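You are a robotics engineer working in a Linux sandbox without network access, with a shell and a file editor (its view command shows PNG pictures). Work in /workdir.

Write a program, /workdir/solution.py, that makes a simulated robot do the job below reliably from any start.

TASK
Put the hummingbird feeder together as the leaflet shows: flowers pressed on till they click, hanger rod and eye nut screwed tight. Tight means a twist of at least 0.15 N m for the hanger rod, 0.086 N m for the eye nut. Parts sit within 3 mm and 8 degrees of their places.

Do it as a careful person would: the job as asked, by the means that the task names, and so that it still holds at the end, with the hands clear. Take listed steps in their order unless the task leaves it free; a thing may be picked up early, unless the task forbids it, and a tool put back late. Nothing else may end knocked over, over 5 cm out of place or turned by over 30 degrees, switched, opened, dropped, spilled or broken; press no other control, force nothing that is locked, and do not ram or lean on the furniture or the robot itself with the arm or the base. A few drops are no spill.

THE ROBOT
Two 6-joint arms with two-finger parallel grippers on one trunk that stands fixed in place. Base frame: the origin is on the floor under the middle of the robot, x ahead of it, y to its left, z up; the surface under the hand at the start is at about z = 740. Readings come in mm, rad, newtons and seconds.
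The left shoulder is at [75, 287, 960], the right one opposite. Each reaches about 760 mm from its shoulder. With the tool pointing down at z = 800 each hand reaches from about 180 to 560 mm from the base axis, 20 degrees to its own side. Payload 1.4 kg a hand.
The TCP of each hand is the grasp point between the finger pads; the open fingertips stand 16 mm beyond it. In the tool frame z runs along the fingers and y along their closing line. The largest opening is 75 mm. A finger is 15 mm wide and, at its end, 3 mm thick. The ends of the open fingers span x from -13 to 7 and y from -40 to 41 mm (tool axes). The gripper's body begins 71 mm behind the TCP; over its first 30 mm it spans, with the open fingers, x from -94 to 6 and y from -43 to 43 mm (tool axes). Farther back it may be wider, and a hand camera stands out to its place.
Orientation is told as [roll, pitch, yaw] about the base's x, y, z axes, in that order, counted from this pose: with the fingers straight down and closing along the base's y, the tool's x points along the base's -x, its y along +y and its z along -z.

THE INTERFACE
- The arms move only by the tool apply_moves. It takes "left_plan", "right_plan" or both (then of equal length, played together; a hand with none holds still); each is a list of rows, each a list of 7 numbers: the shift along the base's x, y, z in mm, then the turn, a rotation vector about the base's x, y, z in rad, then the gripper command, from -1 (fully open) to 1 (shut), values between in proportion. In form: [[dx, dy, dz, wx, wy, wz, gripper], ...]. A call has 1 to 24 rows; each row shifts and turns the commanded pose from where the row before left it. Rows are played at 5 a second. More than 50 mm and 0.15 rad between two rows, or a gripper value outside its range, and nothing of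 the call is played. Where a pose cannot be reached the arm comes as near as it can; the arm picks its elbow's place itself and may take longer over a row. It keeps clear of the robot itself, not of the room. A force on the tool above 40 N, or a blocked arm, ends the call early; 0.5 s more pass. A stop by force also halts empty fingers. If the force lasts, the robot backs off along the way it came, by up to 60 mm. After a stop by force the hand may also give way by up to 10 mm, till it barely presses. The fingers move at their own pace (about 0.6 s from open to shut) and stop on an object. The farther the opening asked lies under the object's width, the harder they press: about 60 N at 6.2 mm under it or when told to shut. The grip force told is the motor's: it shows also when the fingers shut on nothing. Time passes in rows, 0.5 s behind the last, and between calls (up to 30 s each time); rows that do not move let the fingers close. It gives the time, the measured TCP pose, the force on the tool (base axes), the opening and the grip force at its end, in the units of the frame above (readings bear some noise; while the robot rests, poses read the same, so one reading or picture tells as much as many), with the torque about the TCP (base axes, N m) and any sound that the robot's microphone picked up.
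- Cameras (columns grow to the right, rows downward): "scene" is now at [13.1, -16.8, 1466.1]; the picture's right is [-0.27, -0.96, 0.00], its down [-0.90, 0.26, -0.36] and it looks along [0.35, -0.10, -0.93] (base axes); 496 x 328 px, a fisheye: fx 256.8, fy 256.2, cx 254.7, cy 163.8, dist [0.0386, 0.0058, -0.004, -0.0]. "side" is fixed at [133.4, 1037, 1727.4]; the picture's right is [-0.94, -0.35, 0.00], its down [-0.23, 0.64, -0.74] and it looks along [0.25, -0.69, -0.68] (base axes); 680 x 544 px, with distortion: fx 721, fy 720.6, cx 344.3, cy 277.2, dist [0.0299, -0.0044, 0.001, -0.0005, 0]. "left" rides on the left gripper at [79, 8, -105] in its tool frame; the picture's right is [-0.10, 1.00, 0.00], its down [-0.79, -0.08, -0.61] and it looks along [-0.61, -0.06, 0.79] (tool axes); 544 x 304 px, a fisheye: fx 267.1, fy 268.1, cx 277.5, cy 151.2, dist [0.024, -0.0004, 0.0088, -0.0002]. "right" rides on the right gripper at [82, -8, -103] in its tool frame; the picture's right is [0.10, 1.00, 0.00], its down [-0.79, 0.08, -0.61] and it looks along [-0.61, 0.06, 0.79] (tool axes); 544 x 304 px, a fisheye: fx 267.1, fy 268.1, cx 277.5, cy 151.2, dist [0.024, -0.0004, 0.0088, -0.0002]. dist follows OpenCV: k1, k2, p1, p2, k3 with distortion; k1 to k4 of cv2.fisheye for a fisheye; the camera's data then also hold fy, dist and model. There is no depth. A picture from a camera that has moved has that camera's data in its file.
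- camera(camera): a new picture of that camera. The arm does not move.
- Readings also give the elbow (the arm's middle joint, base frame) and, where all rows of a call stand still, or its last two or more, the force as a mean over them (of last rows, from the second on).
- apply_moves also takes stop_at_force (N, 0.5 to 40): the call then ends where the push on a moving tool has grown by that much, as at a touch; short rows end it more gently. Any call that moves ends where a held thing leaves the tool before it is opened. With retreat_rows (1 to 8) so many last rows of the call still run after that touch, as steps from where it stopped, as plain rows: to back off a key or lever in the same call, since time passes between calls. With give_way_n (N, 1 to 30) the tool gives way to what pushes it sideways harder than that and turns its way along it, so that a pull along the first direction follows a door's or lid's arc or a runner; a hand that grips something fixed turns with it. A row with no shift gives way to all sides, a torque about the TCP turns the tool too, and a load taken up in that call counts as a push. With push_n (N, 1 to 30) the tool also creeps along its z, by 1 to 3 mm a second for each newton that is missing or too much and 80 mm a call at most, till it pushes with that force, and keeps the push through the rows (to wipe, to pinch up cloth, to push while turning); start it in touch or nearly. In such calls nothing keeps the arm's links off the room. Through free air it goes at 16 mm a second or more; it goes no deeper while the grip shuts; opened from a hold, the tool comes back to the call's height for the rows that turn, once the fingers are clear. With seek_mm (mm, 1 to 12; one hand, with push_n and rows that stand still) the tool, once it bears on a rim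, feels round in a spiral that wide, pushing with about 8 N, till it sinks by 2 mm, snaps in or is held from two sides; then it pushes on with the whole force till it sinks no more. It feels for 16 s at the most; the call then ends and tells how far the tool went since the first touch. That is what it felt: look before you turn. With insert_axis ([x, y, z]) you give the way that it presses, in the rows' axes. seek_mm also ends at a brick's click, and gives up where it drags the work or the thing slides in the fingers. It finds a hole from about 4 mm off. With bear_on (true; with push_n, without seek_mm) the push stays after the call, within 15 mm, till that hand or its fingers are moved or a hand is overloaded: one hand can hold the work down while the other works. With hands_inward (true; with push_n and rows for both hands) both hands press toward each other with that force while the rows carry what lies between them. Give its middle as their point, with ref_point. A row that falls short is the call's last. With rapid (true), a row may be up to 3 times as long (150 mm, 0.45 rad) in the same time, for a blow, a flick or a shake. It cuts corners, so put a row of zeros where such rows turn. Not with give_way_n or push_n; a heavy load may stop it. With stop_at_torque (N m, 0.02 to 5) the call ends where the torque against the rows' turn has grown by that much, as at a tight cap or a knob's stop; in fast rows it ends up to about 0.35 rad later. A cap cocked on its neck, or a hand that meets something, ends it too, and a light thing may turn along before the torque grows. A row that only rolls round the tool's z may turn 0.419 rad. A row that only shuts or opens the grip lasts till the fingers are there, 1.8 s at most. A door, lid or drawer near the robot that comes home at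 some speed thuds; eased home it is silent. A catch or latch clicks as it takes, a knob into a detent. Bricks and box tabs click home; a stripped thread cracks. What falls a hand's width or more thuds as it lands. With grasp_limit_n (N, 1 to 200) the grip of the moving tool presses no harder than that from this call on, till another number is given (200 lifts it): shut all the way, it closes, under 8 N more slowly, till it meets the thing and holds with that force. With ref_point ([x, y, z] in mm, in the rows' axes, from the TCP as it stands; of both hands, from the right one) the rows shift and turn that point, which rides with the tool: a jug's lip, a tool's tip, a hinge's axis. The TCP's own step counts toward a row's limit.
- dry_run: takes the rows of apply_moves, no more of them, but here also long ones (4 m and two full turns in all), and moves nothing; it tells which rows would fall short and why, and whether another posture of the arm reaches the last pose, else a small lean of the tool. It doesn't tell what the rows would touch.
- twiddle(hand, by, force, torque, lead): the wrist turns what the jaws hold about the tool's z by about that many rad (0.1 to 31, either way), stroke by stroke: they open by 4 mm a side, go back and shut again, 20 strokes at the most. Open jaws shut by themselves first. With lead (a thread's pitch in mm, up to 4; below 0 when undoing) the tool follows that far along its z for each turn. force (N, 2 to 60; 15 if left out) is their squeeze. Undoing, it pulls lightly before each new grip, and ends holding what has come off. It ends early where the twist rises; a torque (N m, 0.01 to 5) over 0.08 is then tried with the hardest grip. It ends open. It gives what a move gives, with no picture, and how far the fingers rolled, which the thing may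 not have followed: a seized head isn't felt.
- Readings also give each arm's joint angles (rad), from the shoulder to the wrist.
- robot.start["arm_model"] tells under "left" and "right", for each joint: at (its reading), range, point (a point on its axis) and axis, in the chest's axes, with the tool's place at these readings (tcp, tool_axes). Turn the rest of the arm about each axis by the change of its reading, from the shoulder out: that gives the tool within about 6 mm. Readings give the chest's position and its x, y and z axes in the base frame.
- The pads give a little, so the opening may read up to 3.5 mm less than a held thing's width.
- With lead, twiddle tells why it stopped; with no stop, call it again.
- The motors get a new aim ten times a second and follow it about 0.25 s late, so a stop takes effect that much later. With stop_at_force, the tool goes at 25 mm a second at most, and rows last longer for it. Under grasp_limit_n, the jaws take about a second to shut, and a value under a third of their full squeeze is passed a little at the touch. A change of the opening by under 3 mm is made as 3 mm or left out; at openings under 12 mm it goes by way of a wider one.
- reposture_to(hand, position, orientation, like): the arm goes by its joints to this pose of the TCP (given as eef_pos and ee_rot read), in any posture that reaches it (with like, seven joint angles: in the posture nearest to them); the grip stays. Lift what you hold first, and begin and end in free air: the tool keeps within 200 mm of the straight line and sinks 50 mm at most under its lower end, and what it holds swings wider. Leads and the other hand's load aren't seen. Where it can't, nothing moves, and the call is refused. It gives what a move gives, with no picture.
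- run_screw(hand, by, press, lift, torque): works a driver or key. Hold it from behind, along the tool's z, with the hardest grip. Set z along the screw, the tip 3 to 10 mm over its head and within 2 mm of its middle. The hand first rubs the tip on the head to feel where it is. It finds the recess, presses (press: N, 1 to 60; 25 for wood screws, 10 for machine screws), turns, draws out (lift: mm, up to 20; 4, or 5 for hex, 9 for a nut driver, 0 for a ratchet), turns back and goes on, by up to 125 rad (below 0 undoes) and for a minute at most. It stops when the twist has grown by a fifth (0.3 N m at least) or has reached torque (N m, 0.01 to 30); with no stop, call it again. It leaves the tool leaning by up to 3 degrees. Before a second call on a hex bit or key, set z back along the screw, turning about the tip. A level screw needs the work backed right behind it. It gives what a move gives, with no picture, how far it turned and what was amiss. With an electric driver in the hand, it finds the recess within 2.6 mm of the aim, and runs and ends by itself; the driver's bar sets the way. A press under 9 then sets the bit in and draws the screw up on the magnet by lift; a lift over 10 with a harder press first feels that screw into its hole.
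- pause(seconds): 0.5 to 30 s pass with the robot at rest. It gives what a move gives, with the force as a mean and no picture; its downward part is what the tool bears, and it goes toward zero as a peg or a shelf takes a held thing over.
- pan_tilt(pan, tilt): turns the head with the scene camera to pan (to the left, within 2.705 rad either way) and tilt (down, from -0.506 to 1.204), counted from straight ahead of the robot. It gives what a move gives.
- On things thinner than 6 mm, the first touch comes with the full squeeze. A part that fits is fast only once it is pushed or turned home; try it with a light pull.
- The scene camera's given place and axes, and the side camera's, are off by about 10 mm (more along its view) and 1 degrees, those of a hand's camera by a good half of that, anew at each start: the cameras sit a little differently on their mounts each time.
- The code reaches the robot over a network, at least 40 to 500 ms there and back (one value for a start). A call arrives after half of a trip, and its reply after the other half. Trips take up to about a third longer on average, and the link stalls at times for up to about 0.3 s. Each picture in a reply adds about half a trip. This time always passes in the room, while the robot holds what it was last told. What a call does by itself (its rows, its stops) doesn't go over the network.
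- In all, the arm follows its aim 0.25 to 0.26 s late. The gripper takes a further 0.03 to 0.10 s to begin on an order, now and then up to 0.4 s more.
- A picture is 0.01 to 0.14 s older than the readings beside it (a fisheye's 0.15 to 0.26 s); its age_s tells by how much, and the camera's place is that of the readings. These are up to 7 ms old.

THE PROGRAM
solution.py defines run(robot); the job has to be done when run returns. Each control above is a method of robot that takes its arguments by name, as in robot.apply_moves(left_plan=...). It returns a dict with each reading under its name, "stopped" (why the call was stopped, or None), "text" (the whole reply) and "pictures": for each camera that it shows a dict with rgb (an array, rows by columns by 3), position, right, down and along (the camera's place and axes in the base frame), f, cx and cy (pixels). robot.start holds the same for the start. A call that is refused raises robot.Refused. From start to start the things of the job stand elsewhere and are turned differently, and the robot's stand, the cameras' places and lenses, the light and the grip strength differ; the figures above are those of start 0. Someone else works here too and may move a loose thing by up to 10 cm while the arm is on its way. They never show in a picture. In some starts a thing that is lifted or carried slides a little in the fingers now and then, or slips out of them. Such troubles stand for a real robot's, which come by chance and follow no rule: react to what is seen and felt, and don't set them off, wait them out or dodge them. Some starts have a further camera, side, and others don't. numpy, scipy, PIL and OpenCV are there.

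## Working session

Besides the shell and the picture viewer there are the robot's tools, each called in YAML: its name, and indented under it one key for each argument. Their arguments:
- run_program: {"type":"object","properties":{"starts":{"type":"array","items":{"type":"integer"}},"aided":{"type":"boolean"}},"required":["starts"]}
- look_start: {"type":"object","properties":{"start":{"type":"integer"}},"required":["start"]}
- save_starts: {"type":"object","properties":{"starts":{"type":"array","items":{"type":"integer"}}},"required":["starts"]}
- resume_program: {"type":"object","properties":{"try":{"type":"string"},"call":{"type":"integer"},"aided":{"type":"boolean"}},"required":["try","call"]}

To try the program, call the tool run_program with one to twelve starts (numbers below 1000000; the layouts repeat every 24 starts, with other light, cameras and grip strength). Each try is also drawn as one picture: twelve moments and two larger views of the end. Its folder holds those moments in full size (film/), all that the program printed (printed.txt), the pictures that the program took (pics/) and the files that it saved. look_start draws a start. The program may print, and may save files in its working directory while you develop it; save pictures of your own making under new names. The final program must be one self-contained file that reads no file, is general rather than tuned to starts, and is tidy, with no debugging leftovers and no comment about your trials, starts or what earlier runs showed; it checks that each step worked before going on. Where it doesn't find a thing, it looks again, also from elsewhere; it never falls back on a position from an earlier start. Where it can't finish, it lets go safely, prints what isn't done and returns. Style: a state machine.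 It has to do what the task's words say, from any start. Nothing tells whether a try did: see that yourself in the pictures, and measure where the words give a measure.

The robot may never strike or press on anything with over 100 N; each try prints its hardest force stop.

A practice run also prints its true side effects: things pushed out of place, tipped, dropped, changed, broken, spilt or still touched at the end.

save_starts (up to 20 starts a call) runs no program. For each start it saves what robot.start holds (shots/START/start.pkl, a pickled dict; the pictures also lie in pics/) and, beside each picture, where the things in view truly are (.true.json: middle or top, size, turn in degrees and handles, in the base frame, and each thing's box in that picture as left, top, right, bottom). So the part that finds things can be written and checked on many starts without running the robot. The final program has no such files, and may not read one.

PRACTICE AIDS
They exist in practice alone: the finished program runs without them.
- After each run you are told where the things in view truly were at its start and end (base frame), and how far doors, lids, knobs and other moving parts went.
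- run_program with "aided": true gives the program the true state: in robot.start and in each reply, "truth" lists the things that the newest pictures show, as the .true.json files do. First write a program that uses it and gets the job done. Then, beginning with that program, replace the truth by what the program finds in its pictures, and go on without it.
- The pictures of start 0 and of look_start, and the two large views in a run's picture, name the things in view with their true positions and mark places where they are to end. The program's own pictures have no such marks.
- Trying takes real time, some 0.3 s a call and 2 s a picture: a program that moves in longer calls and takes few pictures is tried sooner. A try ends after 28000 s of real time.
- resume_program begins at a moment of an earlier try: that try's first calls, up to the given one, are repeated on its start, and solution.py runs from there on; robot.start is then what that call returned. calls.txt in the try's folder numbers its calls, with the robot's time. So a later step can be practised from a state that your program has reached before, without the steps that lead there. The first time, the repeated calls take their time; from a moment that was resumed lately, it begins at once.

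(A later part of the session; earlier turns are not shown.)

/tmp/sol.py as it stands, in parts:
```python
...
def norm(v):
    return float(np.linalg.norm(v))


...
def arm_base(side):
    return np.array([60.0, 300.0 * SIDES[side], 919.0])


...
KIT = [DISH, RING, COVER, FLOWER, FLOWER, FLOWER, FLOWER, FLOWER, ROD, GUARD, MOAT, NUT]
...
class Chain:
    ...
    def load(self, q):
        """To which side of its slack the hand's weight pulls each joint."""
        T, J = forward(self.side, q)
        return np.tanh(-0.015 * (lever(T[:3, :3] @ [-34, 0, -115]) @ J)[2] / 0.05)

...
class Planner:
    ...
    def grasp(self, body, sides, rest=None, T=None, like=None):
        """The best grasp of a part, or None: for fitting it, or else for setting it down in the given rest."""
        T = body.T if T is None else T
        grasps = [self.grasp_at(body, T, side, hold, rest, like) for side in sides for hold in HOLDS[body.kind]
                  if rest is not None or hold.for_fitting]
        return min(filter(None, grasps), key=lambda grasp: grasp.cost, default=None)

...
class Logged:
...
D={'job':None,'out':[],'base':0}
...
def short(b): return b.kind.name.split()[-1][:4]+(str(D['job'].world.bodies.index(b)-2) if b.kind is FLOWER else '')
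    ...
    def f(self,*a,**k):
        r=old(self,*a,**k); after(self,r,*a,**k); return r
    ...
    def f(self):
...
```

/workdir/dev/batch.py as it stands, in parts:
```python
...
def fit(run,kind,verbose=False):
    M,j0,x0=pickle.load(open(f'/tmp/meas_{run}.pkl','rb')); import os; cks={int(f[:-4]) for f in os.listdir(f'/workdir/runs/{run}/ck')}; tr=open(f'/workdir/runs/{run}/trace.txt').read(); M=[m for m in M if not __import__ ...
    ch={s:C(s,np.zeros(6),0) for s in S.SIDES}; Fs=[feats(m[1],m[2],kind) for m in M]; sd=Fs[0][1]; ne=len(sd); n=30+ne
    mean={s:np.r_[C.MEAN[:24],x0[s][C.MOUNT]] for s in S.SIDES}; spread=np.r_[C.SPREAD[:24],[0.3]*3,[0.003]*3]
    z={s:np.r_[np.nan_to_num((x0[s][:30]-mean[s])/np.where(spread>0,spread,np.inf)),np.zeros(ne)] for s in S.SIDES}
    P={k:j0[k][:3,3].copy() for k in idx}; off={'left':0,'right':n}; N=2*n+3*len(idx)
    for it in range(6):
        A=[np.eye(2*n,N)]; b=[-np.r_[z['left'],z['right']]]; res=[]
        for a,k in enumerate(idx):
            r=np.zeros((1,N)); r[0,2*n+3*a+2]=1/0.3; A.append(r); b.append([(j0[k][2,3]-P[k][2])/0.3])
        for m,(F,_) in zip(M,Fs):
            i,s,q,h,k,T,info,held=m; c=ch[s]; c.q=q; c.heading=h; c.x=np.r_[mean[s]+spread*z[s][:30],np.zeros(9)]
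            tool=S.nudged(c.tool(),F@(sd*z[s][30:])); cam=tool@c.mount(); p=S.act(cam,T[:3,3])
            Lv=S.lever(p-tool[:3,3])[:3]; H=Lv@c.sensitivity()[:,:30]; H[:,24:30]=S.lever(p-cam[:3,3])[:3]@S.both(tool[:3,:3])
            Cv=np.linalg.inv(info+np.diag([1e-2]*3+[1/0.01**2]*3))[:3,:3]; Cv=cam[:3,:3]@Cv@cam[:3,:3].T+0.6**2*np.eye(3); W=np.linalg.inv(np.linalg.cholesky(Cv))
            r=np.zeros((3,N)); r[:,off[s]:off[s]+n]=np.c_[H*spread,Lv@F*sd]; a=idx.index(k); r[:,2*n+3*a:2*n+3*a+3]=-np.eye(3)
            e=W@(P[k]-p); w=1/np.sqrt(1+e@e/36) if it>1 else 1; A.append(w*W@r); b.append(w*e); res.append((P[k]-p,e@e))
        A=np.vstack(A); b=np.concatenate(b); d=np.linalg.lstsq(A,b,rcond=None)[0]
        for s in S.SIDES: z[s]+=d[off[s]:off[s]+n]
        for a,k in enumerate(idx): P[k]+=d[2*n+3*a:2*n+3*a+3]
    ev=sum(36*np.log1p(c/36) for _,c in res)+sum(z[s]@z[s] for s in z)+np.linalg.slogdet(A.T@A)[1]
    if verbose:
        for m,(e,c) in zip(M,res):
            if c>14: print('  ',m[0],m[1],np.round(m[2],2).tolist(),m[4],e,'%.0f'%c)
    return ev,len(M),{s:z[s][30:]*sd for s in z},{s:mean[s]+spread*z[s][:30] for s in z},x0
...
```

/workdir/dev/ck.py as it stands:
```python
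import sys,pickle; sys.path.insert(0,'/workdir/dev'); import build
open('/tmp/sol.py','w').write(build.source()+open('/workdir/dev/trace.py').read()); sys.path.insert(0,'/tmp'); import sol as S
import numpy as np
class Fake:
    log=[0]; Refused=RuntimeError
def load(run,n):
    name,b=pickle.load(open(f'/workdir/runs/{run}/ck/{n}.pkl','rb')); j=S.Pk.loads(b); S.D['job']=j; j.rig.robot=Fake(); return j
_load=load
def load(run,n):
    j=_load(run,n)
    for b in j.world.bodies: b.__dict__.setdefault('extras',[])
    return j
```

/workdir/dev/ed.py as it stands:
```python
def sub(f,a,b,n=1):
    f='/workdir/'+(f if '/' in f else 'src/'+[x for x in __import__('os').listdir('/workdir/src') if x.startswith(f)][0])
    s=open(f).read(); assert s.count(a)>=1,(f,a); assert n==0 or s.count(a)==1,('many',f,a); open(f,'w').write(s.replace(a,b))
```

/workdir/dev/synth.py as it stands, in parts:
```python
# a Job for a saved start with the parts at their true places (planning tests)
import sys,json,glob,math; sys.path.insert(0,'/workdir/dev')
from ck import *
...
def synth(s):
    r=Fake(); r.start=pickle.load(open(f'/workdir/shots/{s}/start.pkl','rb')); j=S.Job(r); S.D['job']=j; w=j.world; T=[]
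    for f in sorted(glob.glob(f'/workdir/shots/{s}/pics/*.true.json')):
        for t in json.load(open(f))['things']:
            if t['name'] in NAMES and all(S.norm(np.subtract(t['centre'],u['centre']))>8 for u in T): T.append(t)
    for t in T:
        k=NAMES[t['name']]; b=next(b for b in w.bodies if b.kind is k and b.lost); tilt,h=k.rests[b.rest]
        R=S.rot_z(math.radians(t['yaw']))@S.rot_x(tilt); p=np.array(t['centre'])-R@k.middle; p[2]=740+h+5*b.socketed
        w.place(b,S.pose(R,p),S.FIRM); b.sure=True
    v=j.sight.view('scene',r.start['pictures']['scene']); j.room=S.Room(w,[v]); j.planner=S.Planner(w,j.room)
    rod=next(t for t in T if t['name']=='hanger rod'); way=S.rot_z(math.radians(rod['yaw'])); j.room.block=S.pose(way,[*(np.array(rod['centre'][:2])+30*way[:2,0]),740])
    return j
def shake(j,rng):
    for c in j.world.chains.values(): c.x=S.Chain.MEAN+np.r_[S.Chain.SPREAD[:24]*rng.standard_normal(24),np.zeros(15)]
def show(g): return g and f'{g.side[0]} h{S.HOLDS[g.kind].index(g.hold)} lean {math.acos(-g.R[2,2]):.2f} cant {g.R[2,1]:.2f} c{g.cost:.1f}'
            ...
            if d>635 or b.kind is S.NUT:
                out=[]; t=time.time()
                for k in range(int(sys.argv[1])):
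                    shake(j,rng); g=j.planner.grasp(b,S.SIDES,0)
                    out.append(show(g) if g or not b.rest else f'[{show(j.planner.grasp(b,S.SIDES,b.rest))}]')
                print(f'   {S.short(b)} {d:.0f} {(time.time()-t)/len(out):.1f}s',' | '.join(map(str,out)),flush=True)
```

View /tmp/m.png

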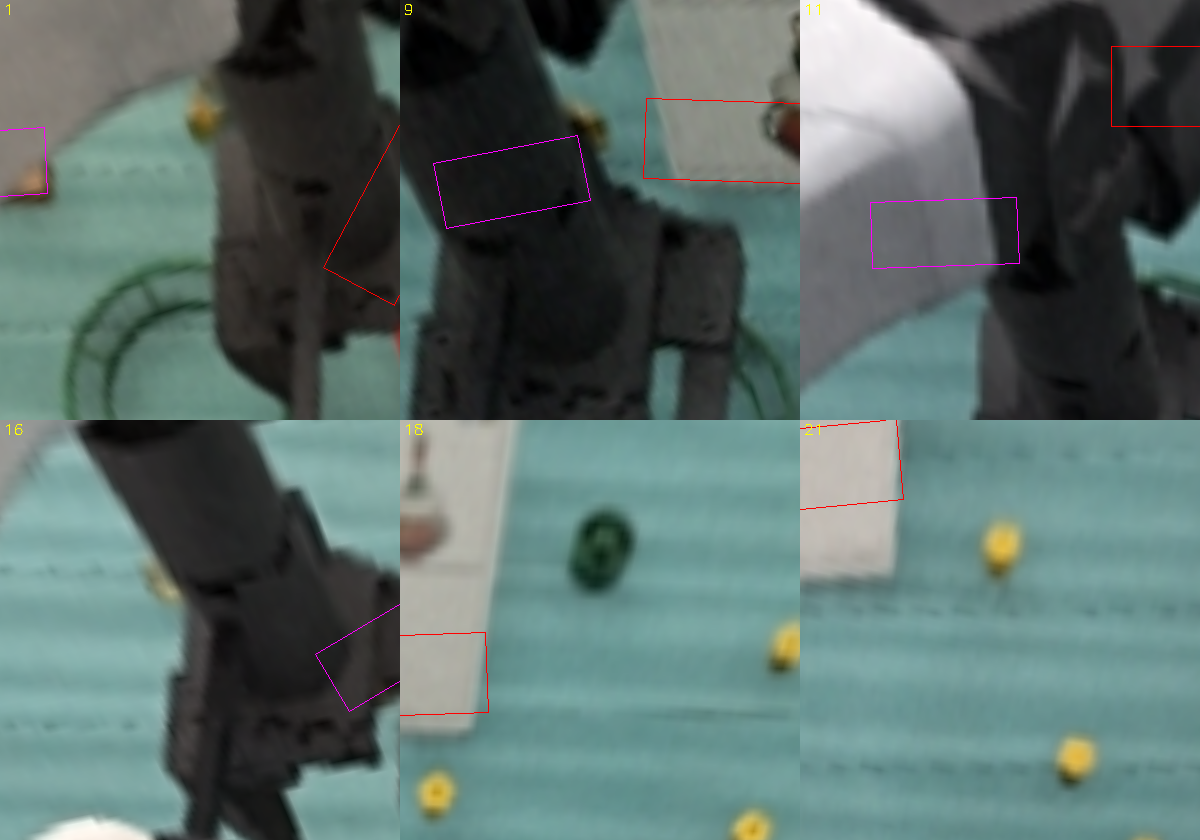

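```bash
cd /workdir && python - <<'EOF'
import sys; sys.path.insert(0,'/workdir/dev')
from ed import sub
sub('dev/synth.py',"    return j\ndef shake","""    import os
    for d in sorted(glob.glob('/workdir/runs/0[1-9]*_start*/ck')):
        if int(d.split('start')[1][:-3])%24==s and d>'/workdir/runs/018':
            j.room.leaflet=load(d.split('/')[-2],min(int(f[:-4]) for f in os.listdir(d))).room.leaflet; S.D['job']=j; break
    return j
def cleared(j,b):
    for o in j.world.bodies:
        o.lost=S.KIT.index(o.kind)<S.KIT.index(b.kind); o.sure=not o.lost
def shake""")
sub('dev/synth.py',"out=[]; t=time.time()","out=[]; t=time.time(); cleared(j,b)")
EOF
cat > /tmp/t3.py <<'EOF'
import sys,time; sys.path.insert(0,'/workdir/dev')
from synth import *
for s,k in ((1,S.NUT),(1,S.MOAT),(9,S.NUT),(11,S.NUT),(16,S.NUT),(23,S.NUT),(18,S.MOAT),(21,S.FLOWER),(19,S.ROD),(10,S.ROD)):
    j=synth(s); b=max((b for b in j.world.bodies if b.kind is k),key=lambda b:min(S.norm(b.T[:2,3]-S.arm_base(x)[:2]) for x in S.SIDES)); cleared(j,b); out=[]; t=time.time()
    for dx in (0,-5,-10,-15,-20):
        for c in j.world.chains.values(): c.x[c.BASE.start]=dx
        g=j.planner.grasp(b,S.SIDES,0); out.append(show(g) if g or not b.rest else f'[{show(j.planner.grasp(b,S.SIDES,b.rest))}]')
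    print(s,S.short(b),'%.1fs'%((time.time()-t)/5),' | '.join(map(str,out)).replace('lean ','').replace('cant ',''))
EOF
python /tmp/t3.py
```

```text
1 nut 0.0s [l h2 0.40 0.00 c0.9] | [l h2 0.40 0.00 c0.9] | [l h2 0.45 0.00 c1.0] | [l h2 0.45 0.00 c1.0] | [l h2 0.45 0.00 c1.1]
1 moat 0.1s l h0 0.75 0.00 c1.7 | l h0 0.75 0.00 c1.9 | l h0 0.80 0.00 c1.9 | l h0 0.80 0.00 c2.0 | l h0 0.85 0.00 c2.2
9 nut 0.0s [None] | [None] | [None] | [None] | [None]
11 nut 0.0s [None] | [None] | [None] | [None] | [None]
16 nut 0.0s [None] | [None] | [None] | [None] | [None]
23 nut 0.0s l h1 0.90 0.00 c3.8 | l h1 0.90 0.00 c3.8 | l h1 0.90 0.00 c3.8 | l h1 0.90 0.00 c3.8 | l h1 0.90 0.00 c3.8
18 moat 0.0s r h1 1.00 0.00 c4.7 | r h1 1.00 0.00 c5.0 | None | None | None
21 flow1 0.1s None | None | None | None | None
19 rod 0.0s r h2 1.05 0.00 c3.8 | r h2 1.10 0.00 c4.0 | r h2 1.10 0.00 c4.3 | r h2 1.15 0.00 c4.4 | None
10 rod 0.1s l h0 1.00 0.00 c3.2 | l h0 1.05 0.00 c3.3 | l h0 1.10 0.00 c3.6 | l h2 1.05 0.00 c3.7 | l h2 1.10 0.00 c4.0
```

```bash
cd /workdir && wc -l src/*.py dev/*.py
```

```text
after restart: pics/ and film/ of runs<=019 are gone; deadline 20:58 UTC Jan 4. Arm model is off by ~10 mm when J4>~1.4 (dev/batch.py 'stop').
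   199 src/p1_geometry.py
   349 src/p2_vision.py
   134 src/p3_parts.py
   187 src/p4_world.py
   253 src/p5_sight.py
   153 src/p6_room.py
   204 src/p7_arm.py
   236 src/p8_plan.py
   507 src/p9_job.py
    24 dev/armerr.py
    34 dev/armerr2.py
    18 dev/base0.py
    60 dev/batch.py
     6 dev/build.py
    81 dev/bundle.py
    49 dev/camfit.py
    12 dev/ck.py
    29 dev/collect.py
    17 dev/devlog.py
     3 dev/ed.py
    63 dev/fingerfit.py
    40 dev/head.py
    47 dev/kin.py
    20 dev/kp.py
     7 dev/lay.py
    11 dev/logger.py
    17 dev/mont.py
    25 dev/ovl.py
    17 dev/press.py
     9 dev/replay.py
    17 dev/rp.py
    27 dev/shapes_par.py
    20 dev/slip.py
    38 dev/synth.py
    14 dev/t_brass.py
    11 dev/t_leaf.py
    11 dev/t_nut.py
    33 dev/t_nutfit.py
    11 dev/t_red.py
    12 dev/t_rod.py
    14 dev/t_room.py
    16 dev/t_sc.py
    41 dev/t_survey.py
   110 dev/trace.py
    23 dev/vis0.py
   116 dev/vis1.py
    25 dev/x_common.py
    12 dev/x_probe.py
    27 dev/x_screw1.py
    27 dev/x_settle.py
  3416 total
```

```bash
cd /workdir && cat src/p9_job.py
```

```text
# ---------------------------------------------------------------- the job

PARKED = (-1.15, 250, 1000)
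SURVEY = ((-0.35, 250, 950, 0, 0, -0.5), (0.15, 380, 930, 0.15, 0.3, 0.4), (0.75, 280, 950, 0, -0.2, -0.3),
          (0.65, 420, 900, 0, 0.1, 0.5))
SWEEP = [(swing, radius, 940, tilt) for radius, tilt in ((260, 0), (430, 0.15))
         for swing in (0.9, 0.3, -0.3, -0.9, -1.5)[::1 if tilt else -1]]
HEAD_VIEWS = ((0.4, 1.0), (-0.4, 1.0), (1.1, 1.1), (-1.1, 1.1))
SQUEEZE, HARDEST = 40, 200
MISSES = np.mgrid[-5:5.01:0.25, -5:5.01:0.25].reshape(2, -1).T
TRIES_PER_STEP = 24


class Thread:
    """A thread of a length in rad, with the twists that have been read while screwing it.

    The twist to be read when it is tight allows for the wrist's friction. It is had only if the hand pushes down
    hard enough, since nothing but the table holds the dish.
    """

    def __init__(self, length, twist, push):
        self.length, self.twist, self.tight_push = length, twist, push
        self.turned, self.strokes, self.twists = 0.0, 0, []

    def seated(self):
        return max(self.twists[-3:], default=0) > 0.16

    def tight(self):
        return sum(twist >= self.twist for twist in self.twists[-6:]) >= 2

    def push(self):
        slipping = sum(0.16 < twist < self.twist for twist in self.twists[-12:])
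        return min(self.tight_push + 1.5 * slipping, 28) if self.seated() else 10


class Step:
    """One step of the leaflet.

    The part goes on the part of an earlier step. Above that part's origin it meets its pin at the entry height, if it
    is no farther off than the capture, sinks to the loose height, and is pressed or screwed down to the seat height.
    """

    def __init__(self, body, on=None, heights=(0, 0, 0), capture=1.1, guides=(), offset=(0, 0), thread=None):
        self.body, self.support, self.level = body, on and on.body, on.level + on.seat if on else TABLE_Z
        self.entry, self.loose, self.seat = heights
        self.capture, self.guides, self.offset, self.thread = capture, guides, np.array([*offset[:2], 0.0]), thread
        self.clear = 14 + (self.entry if body.kind is FLOWER or not on else on.body.kind.height)
        self.done = False
        self.tries = 0

    def place(self, height):
        return act(self.support.T, self.offset) + height * UP


def leaflet(bodies):
    dish, ring, cover, *flowers, rod, guard, moat, nut = bodies
    base = Step(dish)
    lid = Step(cover, base, (73, 35.8, 35.8), guides=(dish, ring))
    hanger = Step(rod, base, (73, 67.5, 59.8), guides=(cover, dish), thread=Thread(37, 0.28, 19))
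    return [base, Step(ring, base, (35.6, 23.7, 23.7), 2.2, (dish,)), lid,
            *(Step(flower, lid, (14.6, 9.5, 8), 0.9, (cover,), peg) for flower, peg in zip(flowers, circle(PEG_CIRCLE, 5))),
            hanger, Step(guard, hanger, (90, 36.8, 36.8), guides=(rod, cover)),
            Step(moat, hanger, (105, 70.8, 70.8), guides=(guard, rod)),
            Step(nut, hanger, (105, 100, 94), guides=(guard, moat, rod), thread=Thread(37, 0.21, 12))]


class Job:
    """The state machine: each state does its work and returns the next state."""

    def __init__(self, robot):
        self.rig = Rig(robot)
        self.world, self.sight, self.arms = self.rig.world, self.rig.sight, self.rig.arms
        self.steps = leaflet(self.world.bodies)
        self.step, self.dish = self.steps[0], self.steps[0].body
        self.room = self.planner = self.arm = self.body = self.grasp = self.rest = self.up = None
        self.astray = False

    def run(self):
        state = self.survey
        while state:
            try:
                state = state()
            except (Trouble, self.rig.robot.Refused) as trouble:
                print(f"Trouble: {trouble}.")
                self.step.tries += 1
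                state = None if self.step.tries > TRIES_PER_STEP + 6 else self.recover
        left = [step.body.kind.name for step in self.steps if not step.done]
        print("Not done: " + ", ".join(left) + "." if left else "The feeder is put together.")

    # ------------------------------------------------------------ states

    def survey(self):
        """Finds the parts from the head, then lets each hand's camera calibrate its arm on them."""
        for side, arm in self.arms.items():
            arm.reposture(stance(side, *PARKED))
        views = [self.look_from_head(*way) for way in HEAD_VIEWS[:2]]
        self.room = Room(self.world, views)
        for side in reversed(SIDES):
            arm, located = self.use(side), 0
            for where in SURVEY:
                self.go(stance(side, *where))
                for span in (19, FULL_OPENING) * (located < 2):
                    arm.set_fingers(span)
                    located += self.sight.locate_camera(self.rig.picture(side, masked=False), arm.opening)
                self.look()
        self.room = Room(self.world, views)
        self.planner = Planner(self.world, self.room)
        return self.choose

    def choose(self):
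        """Decides what comes next."""
        step = next((step for step in self.steps if not step.done), None)
        if step is None or step.tries > TRIES_PER_STEP:
            return self.finish
        self.step, self.body, self.grasp = step, step.body, None
        step.tries += 1
        if self.astray:
            return self.find_feeder
        if step.body is self.dish:
            return self.find if self.dish.lost else self.make_room
        if step.body.fitted:
            return self.regrip
        if step.body.kind is FLOWER:
            self.take_nearest_flower()
        if self.body.lost:
            return self.find
        return self.prepare([None, 0] if self.body.rest == 0 else [next_rest(self.body), self.body.rest])

    def make_room(self):
        """Clears a place that both hands can work at and stands the dish there."""
        planner = self.planner
        if planner.site is None:
            planner.choose_site(self.dish)
        for body in self.world.known():
            if body is not self.dish and not body.fitted and planner.spare(body, planner.site) < 0:
                self.body = body
                return self.prepare([body.rest])
        if norm(self.dish.T[:2, 3] - planner.site) > 15:
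            return self.prepare([0])
        self.dish.fitted = self.step.done = True
        return self.choose

    def find(self):
        """Looks for a lost part: from the head, then with each hand's camera from all round."""
        self.use(None)
        for way in HEAD_VIEWS:
            self.look_from_head(*way, any_rest=True)
            if not self.body.lost:
                return self.choose
        for side in reversed(SIDES):
            self.use(side).span = FULL_OPENING
            for where in SWEEP:
                self.go(stance(side, *where))
                self.look(any_rest=True)
                if not self.body.lost:
                    return self.choose
        self.sight.disproved.clear()
        raise Trouble(f"the {self.body.kind.name} is nowhere to be seen")

    def find_feeder(self):
        """Looks from the head for what has been built so far; room has to be made round it anew."""
        self.use(None)
        for way in HEAD_VIEWS:
            view = self.look_from_head(*way)
            for body in reversed(self.world.known()):
                if body.fitted and body.kind.radius > 60 and self.sight.follow(view, body, spreads=[40]):
                    self.astray = self.steps[0].done = False
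                    self.dish.fitted = len(self.world.built()) > 1
                    self.planner.site = self.dish.T[:2, 3].copy() if self.dish.fitted else None
                    return self.choose
        raise Trouble("the feeder is nowhere to be seen")

    def pick(self):
        """Grasps a part that lies on the table and lifts it."""
        body, arm = self.body, self.use(self.grasp.side)
        for _ in range(3):
            arm.span = self.grasp.opening
            self.go(arm.chain.joints(self.grasp.hover(body.T)))
            self.sighted(body)
            grasp = self.planner.grasp(body, [arm.side], self.rest, like=self.grasp)
            if grasp is None:
                return self.choose
            self.grasp = grasp
            off = difference(grasp.hover(body.T), arm.tool())
            if norm(off[:3]) < 14 and norm(off[3:]) < 0.12 and arm.span == grasp.opening:
                break
        else:
            raise Trouble(f"the {body.kind.name} is not where it seems")
        out, hold = way_out(grasp.R), grasp.hold
        arm.glide(grasp.hover(body.T))
        arm.glide(shifted(grasp.tool(body.T), 14 * out))
        self.sighted(body)
        short = -5 * arm.dip_way(hold.in_tool)[0] * hold.low
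        arm.glide(shifted(grasp.tool(body.T), short + out), pace=0.12, free=False)
        self.look(body)
        arm.settle(shifted(grasp.tool(body.T), short), hold.in_tool, np.diag([1, 1, 0.8, 0.02, 0.02, 0.04]), tries=4)
        if hold.low:
            arm.dip(hold.in_tool, 11)
        self.close_on(body)
        self.up = arm.tool()[2, :3]
        self.raise_by(28)
        self.sighted(body)
        return self.fit if self.rest is None else self.set_down

    def set_down(self):
        """Sets the held part down where, and so that, it can be taken better."""
        body, arm, world = self.body, self.arm, self.world
        lying = 1 < body.kind.rests[body.rest][0] < 2

        def up():
            return self.up if lying and self.rest == body.rest else rest_up(body.kind, self.rest, body.T[:3, :3])

        def goal(height):
            resting = self.planner.resting(body, up(), self.rest)
            return pose(rot_z(rotvec(R @ resting[:3, :3].T)[2]), [*spot, height]) @ resting

        fitters = self.fitters()
        taker = arm.side if arm.side in fitters or not fitters else fitters[0]
        spot, R = self.planner.berth(body, up(), self.rest, self.grasp.opening, taker,
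                                     self.planner.site if body is self.dish else None)
        self.go(arm.chain.joints(goal(24)))
        self.look(body)
        arm.glide(goal(4))
        arm.settle(goal(4), body.T[:3, 3], np.diag([4, 4, 2, 0.02, 0.02, 0.1]), tries=2)
        arm.glide(goal(-2.5), pace=0.06, free=False)
        self.release()
        tilt, height = body.kind.rests[self.rest]
        R = body.T[:3, :3]
        level = math.cos(tilt) * UP + math.sin(tilt) * unit(R[:, 2] * [1, 1, 0])
        world.place(body, pose(turn_onto(R[:, 2], level) @ R, [*body.T[:2, 3], TABLE_Z + height]),
                    3 * RESTING + FIRM + 0.05 * SPIN)
        body.rest, body.sure = self.rest, self.rest == 0
        self.withdraw(body)
        return self.choose

    def fit(self):
        """Brings the held part over its pin and lowers it there, feeling round for the pin if it misses."""
        step, body, arm = self.step, self.body, self.arm
        R = self.planner.fitting_turn(arm.side, body.T, [step.place(step.clear), step.place(step.seat)],
                                      self.grasp.opening, [body], step.thread)
        if R is None:
            raise Trouble(f"the {body.kind.name} can't be fitted as it is held")
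        aside = R[:2, 1] * (body.kind.radius + 25) * (body.kind in (COVER, GUARD))
        aside *= np.sign(aside @ (arm.tool()[:2, 3] - step.place(0)[:2]))
        self.go(arm.chain.joints(self.upright(R, step.clear, aside)))
        self.sighted(body, *step.guides)
        arm.glide(self.upright(R, step.clear))
        arm.glide(self.upright(R, step.entry + 6), pace=0.12)
        self.rig.clicked = False
        distances = np.linalg.norm(MISSES, axis=1)
        belief = np.exp(-0.5 * (distances / 0.9) ** 2) + 0.03 * np.exp(-0.5 * (distances / 2.5) ** 2)
        catches = 0.9 / (1 + np.exp((np.linalg.norm(MISSES[:, None] - MISSES, axis=-1) - step.capture) / 0.2))
        for _ in range(16):
            self.look(body, *step.guides)
            if self.tap(R, MISSES[np.argmax(catches @ belief)]):
                return self.screw if step.thread else self.press if body.kind is FLOWER else self.leave
            belief *= 1 - catches[np.argmin(np.linalg.norm(MISSES - self.over_support()[:2], axis=1))]
            self.look(body, *step.guides)
            arm.glide(self.upright(R, step.entry + 5), pace=0.1, free=False)
        raise Trouble(f"the {body.kind.name} does not go on")

    def press(self):
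        """Presses the held flower down, ever harder, till it clicks."""
        arm, q = self.arm, self.arm.q
        way = unit(self.dish.T[:3, 3] - 300 * UP - self.step.place(0))
        for force in (10, 16, 22, 28, 34):
            if not self.rig.clicked:
                arm.push(q, force * way)
        arm.push(arm.q, np.zeros(3))
        if not self.rig.clicked:
            raise Trouble("the flower does not click")
        return self.leave

    def screw(self):
        """Makes one stroke with the held rod or nut, in short strides once it is on its seat."""
        step, arm, thread = self.step, self.arm, self.step.thread
        start = self.upright(arm.tool()[:3, :3], self.over_support()[2])
        room = min(PI if self.body.kind is NUT else 3.6, SIDES[arm.side] * arm.q[5] + 1.9)
        axis, angle = step.place(0), 0.0
        while angle < room - 0.05 and not thread.tight():
            stride = min(0.12 if thread.seated() else room / 4, room - angle)
            arm.swivel(start, axis, -angle, -angle - stride, force=-thread.push() * UP)
            angle += stride
            thread.twists.append(arm.twist())
        thread.turned += angle
        thread.strokes += 1
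        arm.push(arm.q, np.zeros(3))
        self.world.blur(self.world.doubt(self.world.built(), (6 if thread.seated() else 0.7) * RESTING))
        self.release(wide=True)
        self.tie(np.interp(thread.turned, [0, thread.length], [step.loose, step.seat]), 2)
        if thread.strokes > thread.length and not thread.tight():
            raise Trouble(f"the {self.body.kind.name} does not get tight")
        return self.leave if thread.tight() else self.regrip

    def regrip(self):
        """Takes hold anew of a part that is on its pin but not yet fast."""
        step, body, hold = self.step, self.body, HOLDS[self.body.kind][0]
        sides = self.fitters() or list(SIDES)
        arm = self.arm if self.arm and self.arm.side in sides else self.use(sides[0])
        held, opening = pose(DOWN, hold.in_tool - DOWN @ hold.point), self.wide_opening()
        headings = AROUND if hold.closing is None else azimuth(body.T[:, 0]) + np.array([0, PI])
        R = self.planner.fitting_turn(arm.side, held, [body.T[:3, 3]], opening, self.world.built(), step.thread, headings)
        if R is None:
            raise Trouble(f"no hand can get at the {body.kind.name}")
        self.grasp = grasp = Grasp(arm.side, body.kind, hold, R, body.T, opening, 0)
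        if norm(grasp.tool(body.T)[:3, 3] - arm.tool()[:3, 3]) < 15:
            arm.refresh()
            back = wrap(azimuth(R[:, 0]) - azimuth(arm.tool()[:, 0]) - PI + 0.5) + PI - 0.5
            arm.swivel(grasp.tool(body.T), body.T[:3, 3], -back, 0)
        else:
            arm.span = opening
            self.go(arm.chain.joints(grasp.hover(body.T)))
            self.sighted(body, *step.guides)
            arm.glide(grasp.hover(body.T))
            arm.glide(grasp.tool(body.T), pace=0.15, free=False)
        self.look(body, *step.guides)
        arm.settle(grasp.tool(body.T), hold.in_tool, np.diag([1, 1, 2, 0.02, 0.02, 0.06]), tries=3)
        self.close_on(body)
        return self.screw if step.thread else self.press

    def leave(self):
        """Lets go of a part that is home and checks that it sits at its height."""
        step, body = self.step, self.body
        if body.hand:
            self.release()
        self.withdraw(body, *step.guides)
        if self.over_support()[2] > step.seat + 3.5:
            raise Trouble(f"the {body.kind.name} sits too high")
        self.tie(step.seat, 0.3)
        step.done, body.buried = True, body.kind is FLOWER
        self.planner.failed.clear()
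        if all(other.done for other in self.steps if other.body.kind is FLOWER):
            for other in self.world.built():
                other.turn_matters = other.turn_known = False
        return self.choose

    def recover(self):
        """Brings the hand back to an empty, raised state after any trouble."""
        arm, body = self.arm, self.world.held()
        if self.planner is None:
            return self.survey
        if arm is None:
            return self.choose
        self.planner.failed += filter(None, [self.grasp])
        self.step.thread and self.step.thread.twists.clear()
        arm.push(arm.q, np.zeros(3))
        if body and arm.opening < self.grasp.hold.width - 4.5:
            self.release()
            body.lost, body.sure = not body.fitted, False
        elif body and not body.fitted:
            self.raise_by(max(10, 0 if self.rest is not None else self.step.clear - self.over_support()[2]))
            self.rest = body.rest
            return self.set_down
        elif body:
            self.release(wide=True)
        elif self.grasp and arm.span < self.grasp.opening:
            arm.set_fingers(self.grasp.opening)
        if arm.tool()[2, 3] < TABLE_Z + 230:
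            self.raise_by(45)
        self.look(any_rest=True)
        return self.choose

    def finish(self):
        self.use(None)

    # ------------------------------------------------------------ helpers

    def prepare(self, rests):
        """Plans a grasp for the first of these that can be had: fitting the part (None) or a rest to set it down in."""
        for self.rest in rests:
            grasp = self.planner.grasp(self.body, self.fitters() if self.rest is None else SIDES, self.rest)
            if grasp:
                self.grasp = grasp
                return self.pick
        raise Trouble(f"no hand can get at the {self.body.kind.name}")

    def fitters(self):
        """The arms that can reach the place of the part in hand."""
        step = next(step for step in self.steps if step.body is self.body)
        hold, site, sides = HOLDS[step.body.kind][0], self.dish.T[:2, 3] if self.dish.fitted else self.planner.site, []
        for side in SIDES:
            farthest = site + unit(site - arm_base(side)[:2]) * norm(step.offset)
            height = step.level + step.clear + hold.point[2] + hold.in_tool[2]
            q = self.planner.joints(side, stacked(turns(rot_z, AROUND) @ DOWN, [*farthest, height]))
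            if not np.isnan(q).any() if step.thread else (slack(q) > 0.1).any():
                sides.append(side)
        return sides

    def take_nearest_flower(self):
        """The flowers are alike, so the handiest one is taken for the next peg."""
        waiting = [step for step in self.steps if step.body.kind is FLOWER and not step.body.fitted]
        nearest = min(waiting, key=lambda step: np.inf if step.body.lost else norm(step.body.T[:2, 3] - self.dish.T[:2, 3]))
        self.step.body, nearest.body = nearest.body, self.step.body
        self.body = self.step.body

    def over_support(self):
        return self.world.pose(self.body)[:3, 3] - self.step.place(0)

    def upright(self, R, height, offset=(0, 0)):
        """The tool's pose, turned about like R, that holds the part upright at this height over its place."""
        held = self.body.T
        R = turn_onto(R @ held[:3, 2], UP) @ R
        return pose(R, self.step.place(height) + [*offset, 0] - R @ held[:3, 3])

    def tap(self, R, offset):
        """Lowers the held part at this offset from its pin; returns whether it went on."""
        step, arm, origin = self.step, self.arm, self.body.T[:3, 3]
        way = arm.dip_way(origin)[0]
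        tolerance = np.diag([0.35 * step.capture] * 2 + [1, 0.015, 0.015, 0.15])
        tolerance[:3, 2] = 1.6 * way
        arm.settle(shifted(self.upright(R, step.entry, offset), -3.8 * way), origin, tolerance, tries=8)
        arm.dip(origin, self.over_support()[2] - step.entry + 7)
        if self.over_support()[2] > step.entry - 2.2:
            return False
        arm.glide(self.upright(R, step.loose - 2, self.over_support()[:2]), pace=0.1, force=-2 * UP)
        self.body.fitted = self.over_support()[2] < step.loose + max(2.8, 0.3 * (step.entry - step.loose))
        return self.body.fitted

    def tie(self, height, doubt):
        """Takes in that the fitted part stands upright on its pin at this height."""
        world, step = self.world, self.step
        play = (0.1, 0.002) if step.thread else (step.capture / 2, 0.01)
        world.blur(world.doubt([step.body], [1, 1, 8, 0.05, 0.05, 0], act(step.body.T, self.grasp.hold.point)))
        T, H = world.relative(world.body_frame(step.support), world.body_frame(step.body))
        error = np.r_[step.offset + height * UP - T[:3, 3], np.cross(T[:3, 2], UP)[:2]]
        world.require(H[:5], error, np.array([play[0], play[0], doubt, play[1], play[1]]))

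    def close_on(self, body):
        """Shuts the fingers, which draw the part to their middle."""
        world, arm, hold = self.world, self.arm, self.grasp.hold
        arm.set_fingers(0, HARDEST if body.fitted and self.step.thread else SQUEEZE)
        if not hold.width - 4.5 < arm.opening < min(self.grasp.opening - 6, hold.width + 8):
            raise Trouble(f"the fingers have not closed on the {body.kind.name}")
        world.attach(body, arm.side)
        point = act(body.T, hold.point)
        if not body.fitted:
            world.blur(world.doubt([body], [0.4, 2, 0.3, 0.02, 0.015, 0.06], point))
        world.require(world.rows(body.slot, lever(point - body.T[:3, 3]))[1:2], -point[1:2],
                      1.0 if body.fitted else 0.5 if body.kind in (FLOWER, NUT) else 0.15)

    def wide_opening(self):
        """An opening in which the fingers can turn round the part."""
        return 11 + (32.4 if self.body.kind is NUT else HOLDS[self.body.kind][0].width + 3)

    def release(self, wide=False):
        body = self.world.held()
        self.world.detach(body)
        self.arm.set_fingers(self.wide_opening() if wide else self.grasp.opening)

    def withdraw(self, body, *others):
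        """Draws the open hand off a part and looks at it."""
        self.arm.glide(self.grasp.hover(body.T, self.arm.tool()), pace=0.18)
        self.world.blur(self.world.doubt([body], [0.5, 0.5, 1, 0.01, 0.01, 0]) * body.fitted)
        self.look(body, *others)

    def use(self, side):
        """Parks the other arm and returns this one."""
        if self.arm is not None and self.arm.side != side:
            self.go(stance(self.arm.side, *PARKED))
        self.arm = self.arms.get(side)
        return self.arm

    def go(self, q):
        arm, load = self.arm, self.world.held()
        if slack(q) < -0.02:
            raise Trouble(f"the {arm.side} arm can't reach there")
        if load is None:
            arm.refresh()
        path = self.room.route(arm.side, np.clip(q, Q_LOW, Q_HIGH), max(arm.opening, arm.span), load)
        arm.follow(path, pace=0.5 if load else 0.8)

    def raise_by(self, height):
        """Lifts the hand straight up, or draws it in as well where the arm is too short for that."""
        arm = self.arm
        goal = shifted(arm.tool(), height * UP)
        if slack(arm.chain.joints(goal)) > 0:
            arm.glide(goal, pace=0.15, free=False)
        else:
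            arm.follow([self.room.raised(arm.side, arm.q, forward(arm.side, arm.q)[0][2, 3] + height, 800)], 0.15)

    def look(self, *first, any_rest=False):
        return self.study(self.rig.picture(self.arm.side), first, any_rest)

    def look_from_head(self, pan, tilt, any_rest=False):
        self.rig.call("pan_tilt", pan=pan, tilt=tilt)
        view = self.rig.picture("scene")
        self.study(view, (), any_rest)
        return view

    def study(self, view, first, any_rest):
        seen = self.sight.track(view, first)
        return seen + self.sight.search(view, [body for body in self.world.bodies if body.lost], any_rest)

    def sighted(self, body, *guides):
        """Takes a picture in which the part, and one at least of the guides, has to be found."""
        seen = self.look(body, *guides)
        if guides and not any(guide in seen for guide in guides):
            self.astray = True
            raise Trouble("the feeder is not to be seen where it should be")
        if body not in seen:
            raise Trouble(f"the {body.kind.name} is not to be seen where it should be")


def run(robot):
    Job(robot).run()
```

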